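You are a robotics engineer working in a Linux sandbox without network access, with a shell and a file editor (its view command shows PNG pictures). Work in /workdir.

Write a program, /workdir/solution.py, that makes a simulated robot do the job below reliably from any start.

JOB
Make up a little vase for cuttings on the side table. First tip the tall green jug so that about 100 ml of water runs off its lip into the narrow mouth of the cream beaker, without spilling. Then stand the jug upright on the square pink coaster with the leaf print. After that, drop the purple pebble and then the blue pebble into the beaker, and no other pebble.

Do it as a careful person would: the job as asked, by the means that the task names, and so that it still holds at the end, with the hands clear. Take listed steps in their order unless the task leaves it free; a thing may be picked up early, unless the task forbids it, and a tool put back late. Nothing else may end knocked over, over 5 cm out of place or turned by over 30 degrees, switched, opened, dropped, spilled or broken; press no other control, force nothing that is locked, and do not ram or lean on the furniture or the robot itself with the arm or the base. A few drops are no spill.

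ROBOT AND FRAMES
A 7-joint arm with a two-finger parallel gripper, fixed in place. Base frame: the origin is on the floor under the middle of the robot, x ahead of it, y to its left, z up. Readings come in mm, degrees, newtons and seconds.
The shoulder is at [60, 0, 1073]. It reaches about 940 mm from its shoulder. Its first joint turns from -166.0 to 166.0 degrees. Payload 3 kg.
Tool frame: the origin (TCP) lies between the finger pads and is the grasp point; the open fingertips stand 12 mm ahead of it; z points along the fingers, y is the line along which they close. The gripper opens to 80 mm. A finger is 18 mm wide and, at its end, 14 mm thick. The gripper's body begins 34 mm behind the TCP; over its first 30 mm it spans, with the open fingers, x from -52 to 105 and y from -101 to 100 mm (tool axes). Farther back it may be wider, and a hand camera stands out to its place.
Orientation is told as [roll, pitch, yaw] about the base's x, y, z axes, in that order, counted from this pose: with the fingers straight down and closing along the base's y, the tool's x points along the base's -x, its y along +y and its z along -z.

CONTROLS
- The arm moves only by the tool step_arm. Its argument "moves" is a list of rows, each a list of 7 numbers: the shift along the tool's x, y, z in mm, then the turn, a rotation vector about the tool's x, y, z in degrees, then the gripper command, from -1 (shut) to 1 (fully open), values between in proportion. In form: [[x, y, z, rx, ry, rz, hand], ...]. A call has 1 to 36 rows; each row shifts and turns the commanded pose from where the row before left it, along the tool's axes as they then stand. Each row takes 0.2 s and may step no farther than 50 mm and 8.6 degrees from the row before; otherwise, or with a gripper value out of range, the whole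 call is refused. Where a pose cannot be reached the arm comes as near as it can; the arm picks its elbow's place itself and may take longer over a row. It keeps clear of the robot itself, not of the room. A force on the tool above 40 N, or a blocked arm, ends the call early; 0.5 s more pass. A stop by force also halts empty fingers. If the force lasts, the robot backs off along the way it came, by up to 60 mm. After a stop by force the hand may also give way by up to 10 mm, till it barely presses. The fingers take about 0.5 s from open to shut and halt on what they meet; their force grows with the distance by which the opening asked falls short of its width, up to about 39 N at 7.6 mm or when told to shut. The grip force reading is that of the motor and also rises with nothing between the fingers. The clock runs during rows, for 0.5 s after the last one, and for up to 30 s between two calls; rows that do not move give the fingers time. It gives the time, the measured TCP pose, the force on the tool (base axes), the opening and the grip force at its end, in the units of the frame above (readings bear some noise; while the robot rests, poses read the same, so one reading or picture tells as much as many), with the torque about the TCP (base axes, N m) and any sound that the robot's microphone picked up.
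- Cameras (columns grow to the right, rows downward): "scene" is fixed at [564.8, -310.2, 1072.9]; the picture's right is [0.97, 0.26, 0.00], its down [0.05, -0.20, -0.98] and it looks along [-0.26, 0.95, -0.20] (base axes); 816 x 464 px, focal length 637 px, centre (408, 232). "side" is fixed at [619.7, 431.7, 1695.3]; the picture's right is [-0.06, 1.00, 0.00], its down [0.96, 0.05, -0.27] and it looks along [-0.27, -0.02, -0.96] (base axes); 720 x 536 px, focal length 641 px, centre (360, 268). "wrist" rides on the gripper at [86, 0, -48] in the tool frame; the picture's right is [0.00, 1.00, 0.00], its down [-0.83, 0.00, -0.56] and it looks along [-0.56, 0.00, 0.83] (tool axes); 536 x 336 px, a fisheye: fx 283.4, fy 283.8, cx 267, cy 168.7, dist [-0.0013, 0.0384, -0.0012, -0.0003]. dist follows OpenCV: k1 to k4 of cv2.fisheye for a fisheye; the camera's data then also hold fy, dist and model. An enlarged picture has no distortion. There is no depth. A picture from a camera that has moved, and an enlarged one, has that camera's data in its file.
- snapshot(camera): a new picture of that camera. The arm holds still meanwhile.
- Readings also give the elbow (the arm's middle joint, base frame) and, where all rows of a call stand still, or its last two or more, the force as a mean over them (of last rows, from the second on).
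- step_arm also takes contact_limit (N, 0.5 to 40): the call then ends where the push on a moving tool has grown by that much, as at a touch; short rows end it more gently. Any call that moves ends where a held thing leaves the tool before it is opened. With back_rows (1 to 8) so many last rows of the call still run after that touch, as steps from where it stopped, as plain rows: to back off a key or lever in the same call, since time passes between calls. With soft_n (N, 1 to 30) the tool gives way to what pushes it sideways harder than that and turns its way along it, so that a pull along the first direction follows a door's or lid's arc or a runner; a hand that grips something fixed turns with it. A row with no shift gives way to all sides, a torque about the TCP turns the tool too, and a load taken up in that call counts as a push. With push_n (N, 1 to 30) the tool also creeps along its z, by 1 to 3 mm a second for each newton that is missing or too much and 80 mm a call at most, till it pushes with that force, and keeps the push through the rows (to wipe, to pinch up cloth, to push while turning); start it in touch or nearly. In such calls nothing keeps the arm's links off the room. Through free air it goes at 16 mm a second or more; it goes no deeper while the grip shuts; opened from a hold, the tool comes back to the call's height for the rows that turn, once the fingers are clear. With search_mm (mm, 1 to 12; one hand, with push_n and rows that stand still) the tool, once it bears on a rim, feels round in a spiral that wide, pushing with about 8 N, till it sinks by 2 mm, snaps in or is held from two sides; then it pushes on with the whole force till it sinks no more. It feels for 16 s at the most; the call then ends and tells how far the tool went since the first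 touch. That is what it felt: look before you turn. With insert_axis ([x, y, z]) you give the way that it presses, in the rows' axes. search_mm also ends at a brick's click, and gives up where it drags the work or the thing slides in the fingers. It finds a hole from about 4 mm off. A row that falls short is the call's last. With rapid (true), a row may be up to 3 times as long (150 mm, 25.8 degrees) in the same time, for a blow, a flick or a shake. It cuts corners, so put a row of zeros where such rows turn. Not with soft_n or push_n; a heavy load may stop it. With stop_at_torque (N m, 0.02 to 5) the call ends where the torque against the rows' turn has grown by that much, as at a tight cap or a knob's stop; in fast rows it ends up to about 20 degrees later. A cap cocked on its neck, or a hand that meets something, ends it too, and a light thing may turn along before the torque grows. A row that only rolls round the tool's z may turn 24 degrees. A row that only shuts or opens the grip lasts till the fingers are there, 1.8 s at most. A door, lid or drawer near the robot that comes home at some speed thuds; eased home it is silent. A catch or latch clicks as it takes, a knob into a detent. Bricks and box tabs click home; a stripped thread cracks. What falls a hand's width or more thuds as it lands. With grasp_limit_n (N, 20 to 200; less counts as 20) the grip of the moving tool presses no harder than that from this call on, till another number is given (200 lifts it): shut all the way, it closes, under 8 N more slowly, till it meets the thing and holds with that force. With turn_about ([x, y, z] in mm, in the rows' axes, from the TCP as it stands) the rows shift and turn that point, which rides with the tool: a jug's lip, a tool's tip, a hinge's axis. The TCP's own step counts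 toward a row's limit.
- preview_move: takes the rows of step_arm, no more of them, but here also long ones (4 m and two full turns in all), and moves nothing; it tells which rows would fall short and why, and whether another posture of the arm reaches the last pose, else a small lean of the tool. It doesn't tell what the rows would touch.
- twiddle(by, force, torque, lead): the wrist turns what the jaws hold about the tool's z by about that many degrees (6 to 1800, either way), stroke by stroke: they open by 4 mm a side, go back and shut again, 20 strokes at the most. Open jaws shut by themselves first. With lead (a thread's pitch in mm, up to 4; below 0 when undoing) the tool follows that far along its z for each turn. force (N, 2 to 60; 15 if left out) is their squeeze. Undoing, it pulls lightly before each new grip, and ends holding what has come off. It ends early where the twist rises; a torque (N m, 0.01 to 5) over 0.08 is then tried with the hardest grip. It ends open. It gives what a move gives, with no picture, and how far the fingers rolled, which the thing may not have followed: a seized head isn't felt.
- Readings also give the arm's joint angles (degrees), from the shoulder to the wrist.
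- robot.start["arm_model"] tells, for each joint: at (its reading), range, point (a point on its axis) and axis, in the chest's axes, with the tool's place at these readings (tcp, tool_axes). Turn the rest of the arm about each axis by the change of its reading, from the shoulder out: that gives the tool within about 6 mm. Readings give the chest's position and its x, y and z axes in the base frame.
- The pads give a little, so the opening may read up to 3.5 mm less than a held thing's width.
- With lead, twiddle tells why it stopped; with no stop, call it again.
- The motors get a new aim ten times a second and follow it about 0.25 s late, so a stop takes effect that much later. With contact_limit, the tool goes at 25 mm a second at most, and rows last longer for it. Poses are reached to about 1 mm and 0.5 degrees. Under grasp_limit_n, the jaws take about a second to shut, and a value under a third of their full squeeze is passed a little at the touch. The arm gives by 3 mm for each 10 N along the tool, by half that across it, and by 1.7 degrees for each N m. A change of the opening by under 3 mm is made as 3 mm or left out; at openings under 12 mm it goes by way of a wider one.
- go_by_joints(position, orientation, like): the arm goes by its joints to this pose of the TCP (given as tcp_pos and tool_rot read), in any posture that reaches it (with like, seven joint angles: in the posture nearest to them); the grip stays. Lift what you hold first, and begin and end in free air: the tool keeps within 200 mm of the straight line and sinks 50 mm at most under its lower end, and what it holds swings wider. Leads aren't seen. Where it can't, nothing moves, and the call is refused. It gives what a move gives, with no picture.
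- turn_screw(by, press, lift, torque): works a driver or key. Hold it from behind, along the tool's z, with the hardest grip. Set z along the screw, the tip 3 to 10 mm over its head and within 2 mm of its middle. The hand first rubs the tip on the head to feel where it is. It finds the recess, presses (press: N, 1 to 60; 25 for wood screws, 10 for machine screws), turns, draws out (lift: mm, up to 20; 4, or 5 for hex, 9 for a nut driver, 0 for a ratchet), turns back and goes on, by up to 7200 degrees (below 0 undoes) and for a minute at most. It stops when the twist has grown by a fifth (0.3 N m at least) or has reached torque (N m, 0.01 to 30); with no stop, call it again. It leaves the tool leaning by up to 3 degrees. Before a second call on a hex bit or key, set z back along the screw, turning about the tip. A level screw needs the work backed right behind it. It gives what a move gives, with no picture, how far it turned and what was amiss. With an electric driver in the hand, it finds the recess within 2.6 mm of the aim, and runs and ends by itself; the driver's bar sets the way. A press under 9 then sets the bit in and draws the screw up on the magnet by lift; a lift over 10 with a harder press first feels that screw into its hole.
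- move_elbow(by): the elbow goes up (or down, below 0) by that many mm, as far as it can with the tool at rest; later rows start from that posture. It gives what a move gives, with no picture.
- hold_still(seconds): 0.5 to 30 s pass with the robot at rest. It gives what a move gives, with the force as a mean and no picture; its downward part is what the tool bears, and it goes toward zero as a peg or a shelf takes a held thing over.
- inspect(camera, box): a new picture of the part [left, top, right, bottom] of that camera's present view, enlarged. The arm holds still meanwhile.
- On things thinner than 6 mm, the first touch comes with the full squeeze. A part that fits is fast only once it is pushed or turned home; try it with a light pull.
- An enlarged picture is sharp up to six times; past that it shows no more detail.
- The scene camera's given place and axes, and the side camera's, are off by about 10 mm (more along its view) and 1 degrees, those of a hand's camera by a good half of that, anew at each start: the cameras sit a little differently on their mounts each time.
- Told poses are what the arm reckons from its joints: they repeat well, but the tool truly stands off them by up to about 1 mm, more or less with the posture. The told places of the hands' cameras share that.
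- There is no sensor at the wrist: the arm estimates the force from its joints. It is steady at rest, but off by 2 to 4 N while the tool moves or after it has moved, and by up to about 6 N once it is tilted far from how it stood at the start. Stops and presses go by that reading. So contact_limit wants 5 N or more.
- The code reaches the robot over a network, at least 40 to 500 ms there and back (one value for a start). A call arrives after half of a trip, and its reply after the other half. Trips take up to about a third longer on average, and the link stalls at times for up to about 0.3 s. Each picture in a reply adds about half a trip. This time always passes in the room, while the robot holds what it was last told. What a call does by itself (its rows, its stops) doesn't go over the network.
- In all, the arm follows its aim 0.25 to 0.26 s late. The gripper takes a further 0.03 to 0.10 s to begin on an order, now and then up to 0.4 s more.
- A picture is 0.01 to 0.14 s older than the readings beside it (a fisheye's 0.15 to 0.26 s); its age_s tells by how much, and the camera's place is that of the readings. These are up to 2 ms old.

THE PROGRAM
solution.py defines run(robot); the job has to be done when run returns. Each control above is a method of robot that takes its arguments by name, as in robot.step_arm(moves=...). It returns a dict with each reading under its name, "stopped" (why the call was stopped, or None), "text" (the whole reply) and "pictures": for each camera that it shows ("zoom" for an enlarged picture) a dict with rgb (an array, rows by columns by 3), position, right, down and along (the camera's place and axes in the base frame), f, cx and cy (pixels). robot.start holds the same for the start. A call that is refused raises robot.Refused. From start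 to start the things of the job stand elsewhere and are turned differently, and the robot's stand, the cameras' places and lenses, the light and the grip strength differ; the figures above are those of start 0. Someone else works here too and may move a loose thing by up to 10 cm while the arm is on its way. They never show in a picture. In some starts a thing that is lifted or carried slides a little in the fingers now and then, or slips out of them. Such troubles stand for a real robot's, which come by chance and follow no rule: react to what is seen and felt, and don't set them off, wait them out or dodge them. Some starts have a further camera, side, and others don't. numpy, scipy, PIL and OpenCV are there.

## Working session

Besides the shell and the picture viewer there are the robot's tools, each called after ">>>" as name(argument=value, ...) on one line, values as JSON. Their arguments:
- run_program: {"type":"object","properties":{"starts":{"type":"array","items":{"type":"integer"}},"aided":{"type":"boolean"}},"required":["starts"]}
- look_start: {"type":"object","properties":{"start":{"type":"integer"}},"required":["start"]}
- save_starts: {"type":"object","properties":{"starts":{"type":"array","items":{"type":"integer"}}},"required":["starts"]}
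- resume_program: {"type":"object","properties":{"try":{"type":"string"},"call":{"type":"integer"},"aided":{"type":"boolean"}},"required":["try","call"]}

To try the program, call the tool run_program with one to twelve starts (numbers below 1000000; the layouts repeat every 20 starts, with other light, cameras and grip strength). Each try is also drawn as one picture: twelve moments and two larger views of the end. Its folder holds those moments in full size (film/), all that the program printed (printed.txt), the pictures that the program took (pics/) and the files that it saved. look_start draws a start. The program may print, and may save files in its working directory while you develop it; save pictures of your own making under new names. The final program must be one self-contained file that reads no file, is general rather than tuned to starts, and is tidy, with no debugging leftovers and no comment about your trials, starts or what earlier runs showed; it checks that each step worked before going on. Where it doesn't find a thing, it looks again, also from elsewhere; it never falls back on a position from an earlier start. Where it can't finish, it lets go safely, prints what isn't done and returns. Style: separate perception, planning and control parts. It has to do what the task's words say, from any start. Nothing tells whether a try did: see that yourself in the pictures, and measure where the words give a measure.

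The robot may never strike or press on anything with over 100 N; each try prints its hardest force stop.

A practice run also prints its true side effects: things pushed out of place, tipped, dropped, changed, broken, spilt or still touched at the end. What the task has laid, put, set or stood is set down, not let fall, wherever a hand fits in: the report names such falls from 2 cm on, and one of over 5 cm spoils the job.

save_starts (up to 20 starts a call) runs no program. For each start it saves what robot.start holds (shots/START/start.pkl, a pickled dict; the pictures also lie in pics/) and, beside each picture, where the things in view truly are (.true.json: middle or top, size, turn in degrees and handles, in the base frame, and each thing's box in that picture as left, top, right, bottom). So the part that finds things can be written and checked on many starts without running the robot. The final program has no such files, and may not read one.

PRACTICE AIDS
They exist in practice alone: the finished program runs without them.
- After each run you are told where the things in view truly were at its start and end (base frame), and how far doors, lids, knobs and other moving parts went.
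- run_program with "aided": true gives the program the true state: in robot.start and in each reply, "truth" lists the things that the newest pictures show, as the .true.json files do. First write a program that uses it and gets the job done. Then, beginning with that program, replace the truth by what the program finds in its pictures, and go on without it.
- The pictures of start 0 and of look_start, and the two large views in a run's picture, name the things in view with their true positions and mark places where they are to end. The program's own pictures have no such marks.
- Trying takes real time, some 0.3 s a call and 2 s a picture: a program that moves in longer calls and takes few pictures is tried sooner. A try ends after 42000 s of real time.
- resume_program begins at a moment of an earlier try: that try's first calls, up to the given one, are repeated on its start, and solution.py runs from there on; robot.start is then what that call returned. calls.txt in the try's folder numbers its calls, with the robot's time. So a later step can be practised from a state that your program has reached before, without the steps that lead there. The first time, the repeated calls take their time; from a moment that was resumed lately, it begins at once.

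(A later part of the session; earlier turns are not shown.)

View /workdir/tmp/m.png

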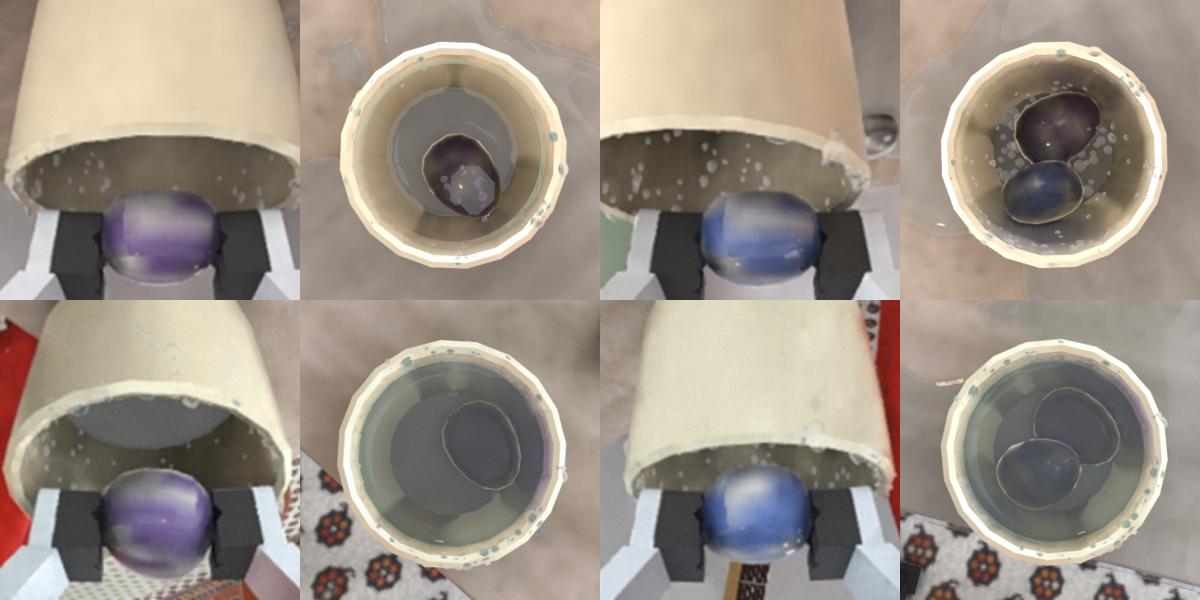

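```bash
cd /workdir && wc -l dev/parts/*.py && cat dev/parts/e_job.py
```

```text
  136 dev/parts/a_base.py
  478 dev/parts/b_perception.py
  378 dev/parts/c_planning.py
  115 dev/parts/d_control.py
  518 dev/parts/e_job.py
   45 dev/parts/z_dev.py
 1670 total
# ---------------------------------------------------------------------------------------------
# The job
# ---------------------------------------------------------------------------------------------

FIRST_PORTION_ML, ENOUGH_ML, TOO_MUCH_ML, FULL_JUG_ML = 72.0, 90.0, 120.0, 380.0
TRAVEL_HEIGHT = 290.0


class Job:
    def __init__(self, robot):
        self.arm, self.planner = Arm(robot), Planner(robot.start)
        self.eyes = Eyes(self.arm)
        self.things, self.sightings = {}, []
        self.table = self.flow = None
        self.held = None  # the jug's pose in the tool's frame while it is held
        self.pinch = self.pinch_opening = None  # where on the jug the fingers closed, and how far
        self.regrips_left = 3
        self.dropped, self.sunk = 0, []  # how many pebbles have gone into the beaker, and those seen there
        self.sideways = False  # whether the arm is in its posture for the handle

    # Getting about and looking

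    def posts(self, *left_out):
        """The obstacles on the table."""
        return [post for shape, thing in self.things.items() if shape not in left_out
                for post in posts_round(shape, thing)]

    def raised(self, tool, extra=0.0):
        return shifted(tool, UP * max(0.0, self.table + TRAVEL_HEIGHT + extra - place(tool)[2]))

    def travel(self, tool, sideways=False):
        """Brings the empty hand to a pose by way of the free air above the things, changing posture if need be."""
        arm, end = self.arm, self.raised(tool)
        if not (sideways or self.sideways):
            with suppress(FellShort):
                arm.move(self.raised(arm.tool), *self.planner.route(arm.tool, end), tool)
                return
        self.change_posture(end, sideways)
        arm.move(end, tool)

    def change_posture(self, tool, sideways):
        """Swings the arm by its joints, high above the things, into its posture for a pose."""
        for extra, reach in ((90, 560), (130, 500), (70, 530), (160, 450)):
            spot = np.r_[self.planner.within_reach(place(tool), reach)[:2], self.table]
            end = self.raised(tool if sideways else hand_down(spot, yaw_of(tool)), extra)
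            with suppress(FellShort):
                self.arm.move(self.raised(self.arm.tool, extra))
            with suppress(FellShort):
                self.arm.swing(end, self.planner.posture(end, sideways)[0])
                self.sideways = sideways
                return
        raise FellShort("the arm found no way into another posture")

    def look_down(self, spot, height, twist=None, **options):
        if twist is None:
            twist = 0.0 if self.sideways else self.planner.twist(self.arm.tool)
        self.travel(self.planner.viewpoint(np.r_[spot[:2], self.table], height, twist, **options))
        return self.eyes.look()

    def middle(self):
        return np.mean([place(thing) for thing in self.things.values()], axis=0)

    def find(self, shape, height=380.0, rises=(0.0,)):
        """Looks for a thing where it was last seen, then over the whole table from several sides."""
        near = np.r_[(place(self.things[shape]) if shape in self.things else self.middle())[:2], self.table]
        for spot, eye, twist, reach in ((near, height, None, 150), (near, 470, 110, 250), (self.middle(), 520, 0, 360),
                                        (self.middle(), 520, -120, 360)):
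            view = self.look_down(spot, eye, twist)
            thing = locate(view, shape, np.r_[spot[:2], self.table], reach, rises)
            if thing is not None:
                self.things[shape] = thing
                if gap(place(thing), spot) < 50 and eye == height or shape is not JUG:
                    return view
                view = self.look_down(place(thing), height)
                thing = locate(view, shape, place(thing), 40, rises)
                if thing is not None:
                    self.things[shape] = thing
                    return view
        raise Trouble(f"the {shape.name} is not to be seen")

    def update(self, view, shapes, reach=130):
        """Notes where these things are now, as far as the view shows them."""
        for shape in shapes:
            near, within = (place(self.things[shape]), reach) if shape in self.things else (self.middle(), 320)
            thing = locate(view, shape, np.r_[near[:2], self.table], within)
            if thing is not None:
                self.things[shape] = thing

    # Survey

    def anchor(self):
        """Roughly where the jug stands, from the scene camera or else from a look round."""
        for picture in (View(self.arm.readings["pictures"]["scene"]), None):
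            spot = spot_jug(picture or self.eyes.scene())
            if spot is not None and gap(spot, self.planner.shoulder) < 1000:
                return spot
        first = self.planner.outward(place(self.arm.tool))
        for turn in range(0, -161, -32):
            at = self.planner.shoulder + heading(first + turn) * 380 + UP * 150
            self.arm.move(*self.planner.route(self.arm.tool, hand_down(at, first + turn + 180)))
            spot = spot_jug(self.eyes.look())
            if spot is not None:
                return spot
        raise Trouble("the green jug is not to be seen")

    def sight(self, view):
        """Adds what a view shows of the jug, the beaker and the coaster to the sightings."""
        for shape in (JUG, BEAKER, COASTER):
            if shape in self.things:
                thing = locate(view, shape, place(self.things[shape]), 40, (-24, -12, 0, 12, 24))
            else:
                thing = locate(view, shape, place(self.things[JUG]), 380)
            if thing is not None:
                self.things.setdefault(shape, thing)
                self.sightings.append((view, shape, thing, shape))

    def recalibrate(self):
        """Fits the camera's mount to all sightings; gives the poses by key and whether the sightings agree."""
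        self.eyes.mount, things, shares = calibrate(self.sightings)
        self.table = place(things[JUG])[2]
        for thing in self.things.values():
            thing[2, 3] = self.table
        return things, np.mean(shares) > 0.7 and np.min(shares) > 0.3

    def survey(self):
        """Finds the things and the table's height, calibrates the hand's camera and gauges the jug's water."""
        spot = self.anchor()
        self.table = spot[2]
        self.planner.bound([spot], 200)
        self.arm.move(self.raised(self.arm.tool, 190))
        self.things[JUG] = standing(spot, 0)
        for _ in range(3):
            view = self.find(JUG, 540, range(-90, 91, 10))
            self.things = {JUG: refine(view, JUG, self.things[JUG], rise=20.0)[0]}
            self.table, self.sightings = place(self.things[JUG])[2], []
            self.eyes.cast = self.eyes.cast + colour_cast(view, place(self.things[JUG]))
            self.sight(view)
            if COASTER in self.things:
                self.planner.bound([place(self.things[COASTER])], 60)
            overviews = []
            for twist, slant in ((-120, 0), (-45, 220), (25, 0), (110, 0)):
                overviews.append(self.look_down(self.middle(), 460, twist, slant=slant))
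                self.sight(overviews[-1])
            self.sight(self.look_down(place(self.things[JUG]), 390))
            things, agreed = self.recalibrate()
            if agreed and len(things) == 3:
                break
        else:
            raise Trouble("the jug, the beaker and the coaster are not all to be seen")
        self.things = things
        self.planner.bound([place(thing) for thing in things.values()], 60)
        for view in overviews:
            view.camera = self.eyes.mount.camera(view)
            self.update(view, [shape for shape in PEBBLES if shape not in self.things])
        self.flow = Flow(self.gauge_jug())

    def gauge_jug(self):
        """The ml in the jug; a high guess, which makes the first portions small, if they cannot be seen."""
        jug, twist = self.things[JUG], self.planner.twist(self.arm.tool)
        for turn in (twist, twist - 80, twist - 160):
            view = self.look_down(place(jug), 390, turn, slant=90, backs=(0,))
            far_wall = place(jug) + unit((place(jug) - place(view.camera)) * [1, 1, 0]) * 50 + UP * 15
            ml = jug_fill(self.eyes.zoom(view, far_wall, 55), jug)
            if ml is not None:
                return ml
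        return FULL_JUG_ML

    # The jug

    def jug_in_place(self, sightings=None):
        """Checks in a new picture that the standing jug is where it was, less strictly along the line of sight."""
        view, jug = self.eyes.look(), self.things[JUG]
        seen, share = refine(view, JUG, jug, rise=2.0, reaches=(10, 6, 3, 3))
        shift, sight = place(seen) - place(jug), unit(place(jug) + UP * JUG_HEIGHT * 0.7 - place(view.camera))
        if share < 0.4 or np.linalg.norm(shift - 0.55 * sight * (shift @ sight)) > 8:
            raise Trouble("the jug is not where it was")
        if sightings is not None:
            sightings.append((view, seen))

    def turn_jug(self, turn):
        """Spreads the fingers in the jug's mouth and turns it where it stands."""
        arm, foot = self.arm, place(self.things[JUG])
        first = self.planner.outward(foot) + EASY_YAW - turn / 2
        arm.set_opening(MOUTH_OPENING)
        try:
            self.travel(hand_down(foot + UP * (JUG_HEIGHT + 50), first))
            self.jug_in_place()
            arm.move(hand_down(foot + UP * (JUG_HEIGHT + 18), first), speed=80)
            self.jug_in_place()
            arm.move(hand_down(foot + UP * (JUG_HEIGHT - 8), first), speed=60)
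            arm.grip(FULL_OPENING, 5)
            if not 58 < arm.opening < 76:
                raise Trouble("the fingers missed the jug's mouth")
            arm.move(*(hand_down(place(arm.tool), first + turn * part) for part in (0.5, 1.0)), turn_rate=35)
        finally:
            arm.grip(MOUTH_OPENING)
            arm.move(self.raised(arm.tool), speed=120)

    def grip_handle(self, view):
        """Closes in on the handle step by step, and pinches it; `view` shows the jug from above."""
        arm, seen = self.arm, [(view, self.things[JUG])]
        grip = self.things[JUG] @ handle_grip()
        arm.set_opening(HANDLE_OPENING)
        self.travel(shifted(backed(grip, 75), UP * 15), sideways=True)
        self.jug_in_place(seen)
        for back in (48, 24):
            arm.move(backed(grip, back), speed=70)
            self.jug_in_place(seen)
        if abs(place(self.things[JUG])[2] - self.table) < 2.5:
            key = len(self.sightings)
            self.sightings += [(view, JUG, jug, key) for view, jug in seen]
            self.things[JUG] = self.recalibrate()[0][key]
        arm.move(self.things[JUG] @ handle_grip(), speed=50, exact=True)
        self.jug_in_place()
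        self.held = inverse(arm.tool) @ self.things[JUG]
        arm.grip(0, 6)
        self.check_hold()
        self.pinch, self.pinch_opening = place(inverse(self.held)), arm.opening

    def check_hold(self):
        """Checks that the jug is in the hand and notes how it sits there; gives the view."""
        view = self.eyes.look()
        held, share = held_jug(view, self.held)
        if not 8 < self.arm.opening < 19 or share < 0.4:
            raise Trouble("the jug is not safely in the hand")
        self.held = held
        return view

    def slide(self):
        """How far the fingers have slid, since they closed, along the handle's arm and off it toward their tips."""
        shift = place(inverse(self.held)) - self.pinch
        return shift @ HANDLE_ARM, shift @ LEFT

    def hold_is_poor(self):
        """Whether the handle has slid so far, or prises the fingers so far apart, that it should be taken anew."""
        along, off = self.slide()
        sound = along < 5.0 and -5.0 < off < 2.2 and self.arm.opening < self.pinch_opening + 1.8
        return self.regrips_left > 0 and not sound

    def carry(self, *jugs, speed=60.0, turn_rate=13.0, pivot=TOE):
        """Brings the held jug gently through these poses."""
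        for jug in jugs:
            self.arm.move(jug @ inverse(self.held), speed=speed, turn_rate=turn_rate,
                          pivot=apply(self.held, pivot), ramp=3)

    def let_go(self):
        self.arm.grip(HANDLE_OPENING)
        self.held, tool = None, self.arm.tool
        self.arm.move(backed(tool, 30), shifted(backed(tool, 75), UP * 15), speed=80)

    def take_jug(self, rises=(0.0,)):
        """Turns the jug's handle within reach if need be, takes it and lifts the jug."""
        last = None
        for _ in range(6):
            view = self.find(JUG, 400, rises)
            self.update(view, (BEAKER,))
            turn = self.planner.jug_turn(self.things[JUG], self.things[BEAKER], self.posts(JUG))
            try:
                if turn:
                    self.turn_jug(turn)
                    continue
                self.grip_handle(view)
                on_toe, *lifted = map(self.planner.clear_of_wall, lift_off(self.things[JUG]))
                self.carry(on_toe)
                self.check_hold()
            except Trouble as trouble:
                last = trouble
                if self.held is not None and self.arm.opening > 8:
                    self.carry(self.things[JUG])
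                if self.sideways:
                    self.let_go()
                continue
            self.carry(*lifted)
            self.check_hold()
            return
        raise Trouble(f"the jug could not be taken: {last}")

    def carry_tilt(self):
        return min(74.0, self.flow.onset() - 7)

    def peek(self, shape, ahead, aside, toward=None):
        """Looks past the carried jug for a thing, from farther off if it is not there; gives the view."""
        spot, tilt = place(self.things[shape]), self.carry_tilt()
        if toward is None:
            toward = self.planner.peek_bearing(spot, self.held, ahead, aside, tilt)
        for forward, right in ((0, 0), (-70, 90), (-70, -40), (-150, 60), (0, 160)):
            jug = self.planner.clear_of_wall(peeking(spot, toward, ahead + forward, aside + right, tilt))
            if self.planner.room(jug @ inverse(self.held), self.table, [], jug=jug) < -5:
                continue
            self.carry(jug)
            view = self.check_hold()
            thing = locate(view, shape, spot, 150)
            if thing is not None:
                self.things[shape] = thing
                return view
        raise Trouble(f"the {shape.name} is not to be seen")

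    def gauge_beaker(self):
        """Looks into the beaker past the jug; gives the ml in it and the bearing for pouring."""
        for _ in range(4):
            before = self.things[BEAKER]
            toward = self.planner.pour_bearing(before, self.held)
            view = self.peek(BEAKER, 45, 120, toward)
            beaker = self.things[BEAKER]
            if gap(place(beaker), place(before)) < 15:
                ml = beaker_fill(self.eyes.zoom(view, place(beaker) + UP * 70, 62), beaker)
                if ml is not None:
                    return ml, toward
        raise Trouble("the water in the beaker is not to be seen")

    def pour_portion(self, wanted, toward):
        """Tips the jug once over the beaker; gives the tilts that it went through, or None if the hold is poor."""
        beaker, first = self.things[BEAKER], self.flow.onset() - 2.5
        roll = np.clip(2.5 + 1.5 * self.slide()[1], -2, 7)
        ready = pouring(beaker, toward, self.carry_tilt(), roll)
        above = shifted(ready, UP * 60)
        self.carry(above, pivot=LIP)
        self.check_hold()
        if self.hold_is_poor():
            return None
        try:
            for jug, speed, turn_rate in ((ready, 60, 13), (pouring(beaker, toward, first, roll), 30, 7)):
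                self.carry(jug, speed=speed, turn_rate=turn_rate, pivot=LIP)
                self.check_hold()
                if self.hold_is_poor():
                    return None
            tilts = self.flow.portion(first, wanted)
            self.arm.follow([pouring(beaker, toward, tilt, roll) @ inverse(self.held) for tilt in tilts])
            self.check_hold()
            return np.r_[first, tilts] + tilt_of(self.arm.tool @ self.held) - tilts[-1]
        finally:
            self.carry(above, pivot=LIP)

    def regrip(self):
        """Stands the jug where it came from and takes its handle anew."""
        self.regrips_left -= 1
        self.put_jug(place(self.things[JUG]))
        self.take_jug()

    def pour(self):
        """Pours in portions, and measures the beaker's water after each."""
        ml, toward = self.gauge_beaker()
        for _ in range(9):
            if ml >= ENOUGH_ML:
                break
            wanted = (FIRST_PORTION_ML if ml < 10 else TARGET_ML) - ml
            tilts = None if self.hold_is_poor() else self.pour_portion(wanted, toward)
            if tilts is None:
                self.regrip()
            before, (ml, toward) = ml, self.gauge_beaker()
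            if tilts is not None:
                self.flow.learn(tilts, ml - before)
        if ml < ENOUGH_ML:
            raise Trouble(f"only {ml:.0f} ml have run into the beaker")
        print(f"The beaker holds about {ml:.0f} ml" + (", which is more than was asked." if ml > TOO_MUCH_ML else "."))

    def put_jug(self, spot):
        """Stands the carried jug on a spot and lets go of it."""
        wanted_later = [place(self.things[shape]) for shape in (PURPLE, BLUE, BEAKER) if shape in self.things]
        handle, _ = self.planner.best_handle(spot, self.posts(JUG), range(150, 245, 15), 190, wanted_later)
        poses = [self.planner.clear_of_wall(jug) for jug in set_down(spot, handle)]
        self.carry(poses[0])
        self.check_hold()
        self.carry(*poses[1:3])
        self.check_hold()
        self.carry(*poses[3:], speed=30, turn_rate=8)
        self.things[JUG] = standing(spot, handle)
        self.let_go()

    def stand_jug(self):
        """Stands the jug on the coaster, and checks that it is upright and covers it."""
        for _ in range(3):
            if self.held is None:
                self.take_jug(rises=(0.0, COASTER_HEIGHT))
            self.peek(COASTER, -60, 200)
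            coaster = place(self.things[COASTER])
            self.planner.bound([place(self.things[shape]) for shape in (JUG, BEAKER, COASTER)], 60)
            self.put_jug(coaster + UP * COASTER_HEIGHT)
            view = self.look_down(coaster, 520, 110, backs=(170, 230, 290))
            jug, share = refine(view, JUG, self.things[JUG], reaches=(10, 6, 3))
            uncovered = np.nansum(view.at(COASTER.mask(view), level_grid(coaster, 180)) > 0.9) * MAP_STEP ** 2
            if share > 0.5 and gap(place(jug), coaster) < 15 and uncovered < 800:
                self.things[JUG] = jug
                return
            self.update(view, (COASTER,))
        raise Trouble("the jug does not stand on the coaster")

    # The pebbles

    def take_pebble(self, shape):
        """Picks a pebble up; gives the tool's pose at which it took it."""
        arm = self.arm
        arm.set_opening(PEBBLE_OPENING)
        view = self.find(shape)
        self.update(view, [other for other in self.things if other not in (shape, JUG, COASTER)])
        pebble = self.things[shape]
        grip = self.planner.pebble_grip(pebble, self.posts(shape))
        self.travel(backed(grip, 90))
        try:
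            shift = self.pebble_in_place(shape, self.eyes.look()) - place(pebble)
            self.things[shape], grip = shifted(pebble, shift), shifted(grip, shift)
            arm.move(backed(grip, 30), speed=90)
            self.pebble_in_place(shape, self.eyes.look())
            arm.move(grip, speed=25, exact=True, contact_limit=15)
            arm.grip(0, 5)
        finally:
            arm.move(backed(grip, 45), speed=90)
        self.check_pebble(shape)
        return grip

    def pebble_in_place(self, shape, view):
        """Checks that a pebble lies where it was; gives its place."""
        seen, share = refine(view, shape, self.things[shape], reaches=(10, 6, 4))
        if share < 0.4 or gap(place(seen), place(self.things[shape])) > 7:
            raise Trouble(f"the {shape.name} is not where it was")
        return place(seen)

    def check_pebble(self, shape):
        if not 15 < self.arm.opening < 40:
            raise Trouble(f"the {shape.name} is not in the hand")

    def release_pebble(self, shape, grip):
        """Carries the pebble over the beaker's mouth and lets it fall."""
        arm, posts = self.arm, self.posts(shape, BEAKER)
        for _ in range(4):
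            beaker = self.things[BEAKER]
            drop = self.planner.pebble_drop(place(beaker) + drop_aim(self.sunk), grip, self.things[shape], posts)
            arm.move(*self.planner.crossing(arm.tool, shifted(drop, UP * 38), self.table, posts), speed=120)
            self.update(self.eyes.look(), (BEAKER,))
            if gap(place(self.things[BEAKER]), place(beaker)) > 12:
                continue
            arm.move(shifted(drop, place(self.things[BEAKER]) - place(beaker)), speed=60, exact=True)
            _, score = search(self.eyes.look(), BEAKER, place(self.things[BEAKER]), 2)
            self.check_pebble(shape)
            if score > 0.3:
                arm.grip(arm.opening + 10)
                return
        raise Trouble("the hand is not over the beaker")

    def put_pebble_back(self, shape):
        """Lays a pebble that is still in the hand where it came from."""
        arm, posts = self.arm, self.posts(shape)
        arm.rest(0.5)
        if arm.command < -0.9 and arm.opening > 15:
            grip = self.planner.pebble_grip(self.things[shape], posts)
            with suppress(Trouble):
                arm.move(*self.planner.crossing(arm.tool, backed(grip, 45), self.table, posts), speed=90)
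                arm.move(backed(grip, 3), contact_limit=10)
            arm.grip(PEBBLE_OPENING)
            arm.move(backed(arm.tool, 45))

    def pebble_went_in(self, shape, released):
        """Whether a pebble shows in the beaker, or at least was released over it and lies nowhere round it."""
        beaker = place(self.things[BEAKER])
        for twist in (None, -100, 100):
            view = self.look_down(beaker, 420, twist)
            self.sunk = sunk_pebbles(self.eyes.zoom(view, beaker + UP * 70, 50), self.things[BEAKER])
            shows = len(self.sunk) > self.dropped
            stray = None if shows and released else locate(view, shape, beaker, 300)
            if stray is not None and gap(place(stray), beaker) > BEAKER_RADIUS:
                self.things[shape] = stray
                return False
            if shows:
                return True
        return released

    def drop_pebble(self, shape):
        """Drops a pebble into the beaker; takes it anew if it was moved, slipped or fell beside it."""
        last = "it fell beside the beaker"
        for _ in range(8):
            grip, released = None, False
            try:
                grip = self.take_pebble(shape)
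                self.release_pebble(shape, grip)
                released = True
            except Trouble as trouble:
                last = trouble
                self.put_pebble_back(shape)
            if grip is not None and self.pebble_went_in(shape, released):
                del self.things[shape]
                self.dropped += 1
                return
        raise Trouble(last)

    def withdraw(self):
        """Sets the jug down if it is still held, and takes the hand clear of the things."""
        if self.held is not None:
            try:
                self.check_hold()
                self.put_jug(place(self.things[JUG]))
            except Trouble:
                height = place(self.arm.tool)[2] - self.table
                with suppress(Trouble):
                    self.arm.move(shifted(self.arm.tool, UP * (120 - height)), contact_limit=8)
                self.let_go()
        if self.table is not None:
            self.arm.move(self.raised(self.arm.tool))


def run(robot):
    job = Job(robot)
    steps = [("find the things", job.survey),
             ("take the jug", job.take_jug),
             ("pour about 100 ml into the beaker", job.pour),
             ("stand the jug on the coaster", job.stand_jug),
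             ("drop the purple pebble into the beaker", lambda: job.drop_pebble(PURPLE)),
             ("drop the blue pebble into the beaker", lambda: job.drop_pebble(BLUE))]
    try:
        while steps:
            steps[0][1]()
            steps.pop(0)
        print("The job is done.")
    except (Trouble, ValueError) as trouble:
        print(f"Stopped: {trouble}. Not done: {'; '.join(name for name, _ in steps)}.")
    try:
        job.withdraw()
    except Trouble as trouble:
        print(f"The hand could not withdraw: {trouble}.")
```

```bash
cd /workdir && cat dev/parts/d_control.py
```

```text
# ---------------------------------------------------------------------------------------------
# Control
# ---------------------------------------------------------------------------------------------

MAX_ROWS, FULL_OPENING = 36, 80.0


class Arm:
    """Moves the tool through poses and keeps the latest readings."""

    def __init__(self, robot):
        self.robot = robot
        self.readings = robot.start
        self.command = 1.0

    @property
    def tool(self):
        axes = Rotation.from_euler("xyz", self.readings["tool_rot"], degrees=True).as_matrix() @ TOOL_DOWN
        return pose(axes, np.array(self.readings["tcp_pos"], dtype=float))

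    @property
    def opening(self):
        return self.readings["opening"]

    def call(self, control, **arguments):
        try:
            return getattr(self.robot, control)(**arguments)
        except self.robot.Refused as refusal:
            raise FellShort(f"the robot refused a call: {refusal}") from refusal

    def drive(self, control, **arguments):
        self.readings = self.call(control, **arguments)
        if self.readings["stopped"]:
            raise Trouble(self.readings["stopped"])

    def row(self, start, end):
        step = inverse(start) @ end
        return [float(v) for v in (*place(step), *spin_vector(step[:3, :3]), self.command)]

    def leg(self, start, end, speed, turn_rate, pivot, ramp):
        """The poses, one to a row, that carry the tool's point `pivot` in a straight line.

        With a `ramp`, it gathers and loses speed over that many rows and fits into one call.
        """
        turn = np.linalg.norm(spin_vector(start[:3, :3].T @ end[:3, :3]))
        length = np.linalg.norm(apply(end, pivot) - apply(start, pivot))
        swing = np.radians(turn) * np.linalg.norm(pivot)
        seconds = max(length / speed, turn / turn_rate, (length + swing) / 240)
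        count = max(1, int(np.ceil(seconds / ROW_SECONDS - 1e-6)))
        rows = np.arange(min(count + ramp, MAX_ROWS) if ramp else count)
        paces = 0.5 + np.minimum(np.minimum(rows, rows[::-1]), ramp)
        return [between(start, end, part, pivot) for part in np.cumsum(paces) / paces.sum()]

    def follow(self, poses, **options):
        """Runs through poses, one to a row."""
        poses = [self.tool, *poses]
        rows = [self.row(start, end) for start, end in zip(poses, poses[1:])]
        for first in range(0, len(rows), MAX_ROWS):
            self.drive("step_arm", moves=rows[first:first + MAX_ROWS], **options)

    def move(self, *targets, speed=200.0, turn_rate=40.0, pivot=np.zeros(3), ramp=0, exact=False, **options):
        """Goes through the targets and checks that it arrived; with `exact` it trims what is left."""
        poses = [self.tool]
        for target in targets:
            poses += self.leg(poses[-1], target, speed, turn_rate, pivot, ramp)
        self.follow(poses[1:], **options)
        if self.miss(targets[-1]) > (1.2 if exact else 5.0):
            self.follow(self.leg(self.tool, targets[-1], speed / 2, turn_rate / 2, pivot, ramp), **options)
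        if self.miss(targets[-1]) > 10.0:
            raise FellShort("the arm fell short of its aim")

    def miss(self, target):
        step = inverse(self.tool) @ target
        return max(np.linalg.norm(place(step)), 2 * np.linalg.norm(spin_vector(step[:3, :3])))

    def swing(self, target, joints):
        """Goes by the joints, for large turns of the hand in free air."""
        angles = Rotation.from_matrix(target[:3, :3] @ TOOL_DOWN.T).as_euler("xyz", degrees=True)
        self.drive("go_by_joints", position=place(target).tolist(), orientation=angles.tolist(), like=joints.tolist())

    def set_opening(self, opening):
        """Sets the opening that the fingers take during the next move."""
        self.command = 2 * opening / FULL_OPENING - 1

    def grip(self, opening, rows=4, **options):
        self.set_opening(opening)
        self.follow([self.tool] * rows, **options)

    def rest(self, seconds):
        self.drive("hold_still", seconds=seconds)


class Eyes:
    """Takes pictures, and corrects those of the hand's camera by what is known of its mount and colours."""

    def __init__(self, arm):
        self.arm = arm
        self.mount, self.cast = Mount(), np.zeros(2)

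    def corrected(self, picture):
        view = View(picture, self.arm.tool, self.cast)
        view.camera = self.mount.camera(view)
        return view

    def look(self):
        self.arm.rest(0.5)
        return self.corrected(self.arm.call("snapshot", camera="wrist")["pictures"]["wrist"])

    def zoom(self, view, point, radius):
        return self.corrected(self.arm.call("inspect", camera="wrist", box=view.box(point, radius))["pictures"]["zoom"])

    def scene(self):
        return View(self.arm.call("snapshot", camera="scene")["pictures"]["scene"])
```

```bash
cd /workdir && cat dev/parts/c_planning.py
```

```text
# ---------------------------------------------------------------------------------------------
# Planning
# ---------------------------------------------------------------------------------------------

CAMERA_ON_TOOL = pose(axes_from(np.array([-0.562, 0.0, 0.827]), LEFT), np.array([86.0, 0.0, -48.0]))
HANDLE_OPENING, MOUTH_OPENING, PEBBLE_OPENING = 34.0, 40.0, 50.0
ROW_SECONDS, MAX_TILT = 0.2, 100.0
EASY_YAW, MAX_TWIST = 225.0, 145.0  # of a hand that points down, counted from the outward bearing

# Balls (x, y, z, radius) that enclose the palm, its block, the camera and the wrist.
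HAND_BALLS = np.array([[0, y, z, 25] for y in np.linspace(-78, 78, 7) for z in (-57, -85)]
                      + [[-36, 0, -64, 20], [-36, 0, -88, 20], [88, 0, -58, 26], [55, 0, -80, 20]]
                      + [[0, 0, z, 50] for z in (-135, -175, -215)], dtype=float)
# The corners of a box round the robot's stand.
STAND_LOW, STAND_HIGH = np.array([-200.0, -135.0, 0.0]), np.array([175.0, 235.0, 745.0])
# Upright cylinders (x and z of the foot, radius, height) that enclose each thing, in its own frame.
POSTS = {JUG: [(0, 0, JUG_RADIUS, 100), (0, 100, 56, 130), (78, 60, 14, 145), (103, 125, 15, 75)],
         BEAKER: [(0, 0, BEAKER_RADIUS, BEAKER_HEIGHT)], COASTER: [],
         **{pebble: [(0, 0, 16, PEBBLE_SIZE[2])] for pebble in PEBBLES}}


def handle_grip():
    """The tool in the jug's frame: it pinches the handle's top arm from above and below.

    The arm crosses the pads diagonally, for the longest bearing, and close to the handle's
    corner, so that the lower arm leans on a finger once the jug is tipped.
    """
    return backed(pose(axes_from(-LEFT - HANDLE_ARM, HANDLE_ARM - LEFT), HANDLE_GRIP), 0.5)


def tipped(point, at, toward, tilt):
    """The jug tipped toward a bearing, with its own `point` at the place `at`."""
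    return pose(spin(UP * (toward + 180)) @ spin(-LEFT * tilt), at, point)


def camera_pose(eye, target, top_toward):
    """The tool's pose whose camera looks from `eye` at `target`, its picture's top toward a bearing."""
    return pose(axes_from(target - eye, heading(top_toward - 90)), eye) @ inverse(CAMERA_ON_TOOL)


def hand_down(at, camera_toward):
    return pose(axes_from(-UP, heading(camera_toward)), at)


def lift_off(jug):
    """Jug poses that tip it on its toe before lifting, so that the table bears it while it hangs worst."""
    toward = yaw_of(jug) + 180
    toe = apply(jug, TOE)
    return [tipped(TOE, toe - heading(toward) * back + UP * up, toward, tilt)
            for back, up, tilt in ((20, 2.5, 14), (30, 6, 26), (30, 130, 30))]


def set_down(spot, handle):
    """Jug poses from the carrying height until it stands on `spot`."""
    toe = apply(standing(spot, handle), TOE)
    return [tipped(TOE, toe + UP * up, handle + 180, tilt)
            for up, tilt in ((140, 26), (105, 16), (25, 6), (6, 2), (-1, 0))]


def pouring(beaker, toward, tilt, roll=0.0):
    """The jug with its lip over the near side of the beaker's mouth, as low as its foot allows.

    With a `roll` about its axis, its weight draws the handle deeper between the fingers.
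    """
    above = 4 + 4 * max(0.0, 81 - tilt)
    lip = place(beaker) + UP * (BEAKER_HEIGHT + above) - heading(toward) * 20
    return tipped(LIP, lip, toward, tilt) @ standing(np.zeros(3), roll)


def peeking(spot, toward, ahead, aside, tilt):
    """The jug held so that the hand's camera sees `spot` past its left side."""
    return tipped(LIP, spot + heading(toward) * ahead + heading(toward - 90) * aside + UP * 200, toward, tilt)


def drop_aim(sunk):
    """Where to let a pebble fall, from the beaker's middle, given the pebbles that lie there already.

    It is to land squarely on one that lies flat below the mouth, and not glance off it against the wall.
    """
    offset, flat = sunk[0] if sunk else (np.zeros(3), False)
    distance = np.linalg.norm(offset)
    return offset * 11 / max(11.0, distance) if flat and distance < 14 else np.zeros(3)


def posts_round(shape, thing):
    """Upright cylinders (foot, radius, height) that enclose a standing thing."""
    return [(apply(thing, np.array([out, 0.0, up])), radius, height) for out, up, radius, height in POSTS[shape]]


def best_of(choices, rate, ceiling):
    """Of (cost, choice) pairs the choice whose rating, up to `ceiling`, most exceeds its cost; and that rating."""
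    best, best_rating, best_score = None, -np.inf, -np.inf
    for cost, choice in sorted(choices, key=lambda pair: pair[0]):
        if ceiling - cost <= best_score:
            break
        rating = min(ceiling, rate(choice))
        if rating - cost > best_score:
            best, best_rating, best_score = choice, rating, rating - cost
    return best, best_rating


class Flow:
    """The water in the jug: a pool that runs over the neck as over a weir."""
    HEADS = np.linspace(0.0, 30.0, 16)
    RATE = 2.1  # ml a second when the water stands 1 mm over the weir
    TRUST = 0.45  # the share of a portion's error that is put down to the jug's fill
    # The course of a portion, a row each: 0 is the tilt at which it begins and 1 its peak.
    COURSE = np.array([0.04, 0.14, 0.28, 0.44, 0.6, 0.75, 0.87, 0.96, *[1.0] * 8,
                       0.8, 0.5, 0.24, 0.03, -0.12, -0.22, -0.28, -0.3])

    def __init__(self, ml):
        self.ml = ml

    @staticmethod
    def pool(tilt, heads):
        """The ml in the tipped jug when the water stands that high over the weir."""
        sin, cos = np.sin(np.radians(tilt)), np.cos(np.radians(tilt))
        weir = (JUG_INSIDE[2:] @ [-sin, cos]).max()
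        z = np.arange(JUG_INSIDE[0, 1] + 0.5, JUG_INSIDE[2 if tilt > 80 else 3, 1])
        radius = np.interp(z, JUG_INSIDE[:, 1], JUG_INSIDE[:, 0])
        wet = np.clip((weir + np.asarray(heads)[..., None] - z * cos) / sin / radius, -1, 1)
        return (radius ** 2 * (np.arccos(-wet) + wet * np.sqrt(1 - wet ** 2))).sum(axis=-1) / 1000

    def onset(self):
        """The tilt at which the water reaches the weir."""
        return brentq(lambda tilt: self.pool(tilt, 0.0) - max(self.ml, 5.0), 30, 110)

    def tilts(self, first, peak):
        """The tilts of one portion, a row each."""
        return first + (peak - first) * self.COURSE

    def poured(self, ml, tilts):
        """How much of `ml` runs out while the jug goes through these tilts."""
        left = ml
        for tilt in np.interp(np.arange(0, len(tilts), 0.25), np.arange(len(tilts)), tilts):
            head = np.interp(left, self.pool(tilt, self.HEADS), self.HEADS)
            left -= min(left, self.RATE * head ** 1.5 * ROW_SECONDS / 4)
        return ml - left

    def portion(self, first, wanted):
        """The tilts, from `first` on, that pour the wanted ml."""
        def excess(peak):
            return self.poured(self.ml, self.tilts(first, peak)) - wanted

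        return self.tilts(first, brentq(excess, first, MAX_TILT, xtol=0.01) if excess(MAX_TILT) > 0 else MAX_TILT)

    def learn(self, tilts, came):
        """Reckons the water that is left from the ml that came out in a portion."""
        implied = brentq(lambda ml: self.poured(ml, tilts) - max(came, 1.0), 0, 2000, xtol=0.1)
        far_off = came < 3 and self.poured(self.ml, tilts) > 30
        self.ml += (1.0 if far_off else self.TRUST) * (implied - self.ml) - came


class Kinematics:
    """The arm's joints, from the model that the robot gives."""

    def __init__(self, start):
        model = start["arm_model"]
        chest = pose(np.array(start["chest axes"], dtype=float).T, np.array(start["chest position"], dtype=float))
        self.zero = np.array(model["at"], dtype=float)
        self.low, self.high = np.array(model["range"], dtype=float).T
        self.points = apply(chest, np.array(model["point"], dtype=float))
        self.axes = unit(np.array(model["axis"], dtype=float)) @ chest[:3, :3].T
        tool_axes = Rotation.from_matrix(np.array(model["tool_axes"]).T).as_matrix()
        self.tool = chest @ pose(tool_axes, np.array(model["tcp"], dtype=float))

    def forward(self, joints):
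        """The tool's pose, and a point and the axis of each joint."""
        chain, points, axes = np.eye(4), [], []
        for turn, point, axis in zip(spin(self.axes * (joints - self.zero)[:, None]), self.points, self.axes):
            points.append(apply(chain, point))
            axes.append(chain[:3, :3] @ axis)
            chain = chain @ pose(turn, point, point)
        return chain @ self.tool, np.array(points), np.array(axes)

    def solve(self, target, joints, rounds=24):
        """Joint angles near `joints` for a pose, and their room to the limits (below 0: out of reach)."""
        middle, half = (self.high + self.low) / 2, (self.high - self.low) / 2
        for left in range(rounds, 0, -1):
            tool, points, axes = self.forward(joints)
            miss = np.r_[(place(target) - place(tool)) / 300,
                         np.radians(spin_vector(target[:3, :3] @ tool[:3, :3].T))]
            jacobian = np.vstack([np.cross(axes, place(tool) - points).T / 300, axes.T])
            pseudo = jacobian.T @ np.linalg.inv(jacobian @ jacobian.T + 1e-3 * np.eye(6))
            centring = -0.3 * ((joints - middle) / half) ** 5 * (left > 5)
            step = pseudo @ miss + (np.eye(7) - pseudo @ jacobian) @ centring
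            step *= 0.35 / max(0.35, np.abs(step).max())
            joints = np.clip(joints + np.degrees(step), self.low, self.high)
        error = 300 * np.linalg.norm(miss)
        return joints, -error if error > 1.5 else float(np.minimum(joints - self.low, self.high - joints).min())


class Planner:
    """Chooses among poses by the room that they leave to the joints' limits and to the things."""

    def __init__(self, start):
        self.arm = Kinematics(start)
        self.shoulder = self.arm.points[1]
        self.limit = np.inf

    def bound(self, points, margin):
        """Whatever lies more than `margin` farther out than these points counts as a wall."""
        self.limit = max(gap(point, self.shoulder) for point in points) + margin

    def outward(self, point):
        return bearing(point - self.shoulder)

    def within_reach(self, point, reach):
        """The point, drawn toward the shoulder if it lies farther out than `reach`."""
        return point - heading(self.outward(point)) * max(0.0, gap(point, self.shoulder) - reach)

    def clear_of_wall(self, jug):
        """The carried jug's pose, drawn back until its lip stays within bounds."""
        lip = apply(jug, LIP)
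        return shifted(jug, self.within_reach(lip, self.limit) - lip)

    def twist(self, tool):
        """How far a hand that points down is turned from the middle of its last joint's range."""
        return wrap(yaw_of(tool) - self.outward(place(tool)) - EASY_YAW)

    def route(self, start, end):
        """Poses from one pose of the hand, pointing down, to another, the way round that the wrist allows."""
        first, last = self.twist(start), self.twist(end)
        if abs(last - first) < 100:
            return [end]
        middle = (place(start) + place(end)) / 2
        return [hand_down(middle, self.outward(middle) + EASY_YAW + (first + last) / 2), end]

    def posture(self, tool, sideways):
        """Joint angles and their room for a pose, with the hand either sideways, as at the handle, or pointing down."""
        outward = self.outward(place(tool))
        if sideways:
            guess = [outward - 40, 45, 20, 125, 90, 95, -100]
        else:
            guess = [outward, 20, 0, 105, 0, 55, -45 - self.twist(tool)]
        return self.arm.solve(tool, np.array(guess, dtype=float))

    def room(self, tool, table, posts, opening=None, jug=None, sideways=False):
        """A score for a pose: up to 40 with room all round, below 0 if it touches or is out of reach.

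        `posts` are upright cylinders (foot, radius, height); `jug` is the pose of a carried jug.
        """
        joints, margin = self.posture(tool, sideways or jug is not None)
        if margin < 0:
            return margin - 100
        _, points, _ = self.arm.forward(joints)
        centres = [apply(tool, HAND_BALLS[:, :3]), np.linspace(points[5], points[3], 4)]
        radii = [HAND_BALLS[:, 3], np.full(4, 60.0)]
        above_table = (np.vstack(centres)[:, 2] - np.hstack(radii)).min() - table
        if opening is not None:
            fingers = [[0, side * (opening / 2 + out), z] for side in (-1, 1) for out, z in ((8, 2), (13, -20))]
            centres.append(apply(tool, np.array(fingers)))
            radii.append([10, 14, 10, 14])
        if jug is not None:
            centres.append(apply(jug, np.array([UP * 30, LIP])))
            radii.append([JUG_RADIUS + 5, 0])
        centres, radii = np.vstack(centres), np.hstack(radii)
        distances = [np.linalg.norm(centres - np.clip(centres, STAND_LOW, STAND_HIGH), axis=1),
                     self.limit - np.linalg.norm((centres - self.shoulder)[:, :2], axis=1)]
        for foot, radius, height in posts:
            x, y, z = (centres - foot).T
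            distances.append(np.hypot(np.maximum(0, np.hypot(x, y) - radius), z - np.clip(z, 0, height)))
        return min(40.0, 2.5 * margin, 2 * above_table, (np.array(distances) - radii).min())

    def viewpoint(self, spot, height, twist, slant=0.0, backs=(0, 60, -60, 120, 180)):
        """A pose for looking down at a spot on the table, with the hand twisted about as asked.

        The eye stands `slant` toward its picture's top, and by one of `backs` toward the robot.
        """
        outward = self.outward(spot)

        def looking(turn, back):
            top = outward + EASY_YAW + turn
            return camera_pose(spot + UP * height + heading(top) * slant - heading(outward) * back, spot, top)

        tool, room = best_of([(0.1 * abs(turn - twist) + 0.15 * abs(back - backs[0]), looking(turn, back))
                              for turn in {float(np.clip(twist, -125, 125)), *range(-120, 121, 40)} for back in backs],
                             lambda tool: 2 * self.room(tool, spot[2], []), 50)
        if room < 0:
            raise Trouble("the camera cannot be brought over the spot")
        return tool

    def peek_bearing(self, spot, held, ahead, aside, tilt):
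        """The bearing toward which the jug is best held for a look past it at a spot."""
        def room(toward):
            jug = peeking(spot, toward, ahead, aside, tilt)
            return self.room(jug @ inverse(held), spot[2], [], jug=jug)

        return best_of([(0.2 * abs(turn - 5), self.outward(spot) + turn) for turn in range(-15, 50, 10)], room, 30)[0]

    def handle_room(self, jug, posts):
        grip = jug @ handle_grip()
        return min(self.room(tool, place(jug)[2], posts, sideways=True) for tool in (grip, backed(grip, 35)))

    def best_handle(self, spot, posts, offsets, liked, keep_off=()):
        """The handle's bearing at which a jug on `spot` is best held, and its score.

        The handle is kept away from the points `keep_off`, where the hand has to get later.
        """
        def score(offset):
            jug = standing(spot, self.outward(spot) + offset)
            crowding = sum(max(0, 170 - gap(apply(jug, HANDLE_GRIP), point)) for point in keep_off)
            return self.handle_room(jug, posts) - 0.15 * abs(offset - liked) - 0.2 * crowding

        offset = max(offsets, key=score)
        return self.outward(spot) + offset, self.handle_room(standing(spot, self.outward(spot) + offset), posts)

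    def jug_turn(self, jug, beaker, posts):
        """By how much to turn the jug where it stands before its handle can be taken."""
        offset = (yaw_of(jug) - self.outward(place(jug))) % 360
        if 160 <= offset <= 245 and self.handle_room(jug, posts) > 15:
            return 0.0
        handle, score = self.best_handle(place(jug), posts, range(170, 250, 15), 205)
        if score < 0:
            raise Trouble("there is no room to take the jug's handle")
        turn = wrap(handle - yaw_of(jug))
        to_beaker = (bearing(place(beaker) - place(jug)) - yaw_of(jug)) * np.sign(turn) % 360
        if gap(place(jug), place(beaker)) < 135 and to_beaker < abs(turn) and abs(turn) > 70:
            turn -= 360 * np.sign(turn)
        return turn if abs(turn) > 5 else 0.0

    def pour_bearing(self, beaker, held):
        """The bearing toward which the jug is best tipped over the beaker."""
        def room(toward):
            jugs = pouring(beaker, toward, 76), pouring(beaker, toward, 97), peeking(place(beaker), toward, 45, 115, 74)
            return min(self.room(jug @ inverse(held), place(beaker)[2], [], jug=jug) for jug in jugs)

        outward = self.outward(place(beaker))
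        toward, rating = best_of([(0.15 * abs(turn - 15), outward + turn) for turn in range(-5, 60, 10)], room, 40)
        if rating < -5:
            raise Trouble("the jug cannot be tipped over the beaker")
        return toward

    def pebble_grip(self, pebble, posts):
        """The tool's pose at a pebble: across its width if there is room, else turned or leaning."""
        table, easy = place(pebble)[2], self.outward(place(pebble)) + EASY_YAW

        def gripping(turn, lean):
            axes = hand_down(UP, yaw_of(pebble) + turn)[:3, :3] @ spin(LEFT * lean)
            lowest = 12 * np.cos(np.radians(lean)) + 9 * abs(np.sin(np.radians(lean)))
            return pose(axes, place(pebble) + UP * (lowest + 2.5) - 5 * axes[:, 2] * [1, 1, 0])

        def rate(tool):
            room = min(self.room(backed(tool, back), table, posts, PEBBLE_OPENING) for back in (0, 50, 100))
            return min(room, 2 * room - 12)

        def cost(turn, lean):
            lengthwise, askew = np.abs(np.sin(np.radians([turn, 2 * turn])))
            return 12 * lengthwise + 3 * askew + 0.3 * abs(lean) + 0.02 * abs(wrap(yaw_of(pebble) + turn - easy))

        tool, rating = best_of([(cost(turn, lean), gripping(turn, lean))
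                                for turn in range(0, 360, 15) for lean in (0, 16, -16, 24, 32, 45)
                                if abs(wrap(yaw_of(pebble) + turn - easy)) < MAX_TWIST], rate, 22)
        if rating < -36:
            raise Trouble("there is no room to take the pebble")
        return tool

    def pebble_drop(self, spot, grip, pebble, posts):
        """The tool's pose that holds a pebble level, as it lay, at the height of the beaker's rim over a spot."""
        def holding(twist):
            turn = self.outward(spot) + EASY_YAW + twist - yaw_of(grip)
            return pose(spin(UP * turn), spot + UP * (BEAKER_HEIGHT + 1.5), place(pebble)) @ grip

        return best_of([(0.1 * abs(twist - self.twist(grip)), holding(twist))
                        for twist in (self.twist(grip), *np.linspace(-MAX_TWIST, MAX_TWIST, 11))],
                       lambda drop: self.room(drop, spot[2], posts), 30)[0]

    def crossing(self, start, end, table, posts):
        """Poses from one pose of the hand, pointing down, to another, at the lowest height that is free."""
        for height in (140, 220, 290):
            first, last = (shifted(tool, UP * max(0.0, table + height - place(tool)[2])) for tool in (start, end))
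            poses = [first, *self.route(first, last)]
            way = [between(a, b, part) for a, b in zip(poses, poses[1:]) for part in (0.2, 0.4, 0.6, 0.8, 1.0)]
            if all(self.room(tool, table, posts, PEBBLE_OPENING) > 12 for tool in way):
                break
        return [*poses, end]
```

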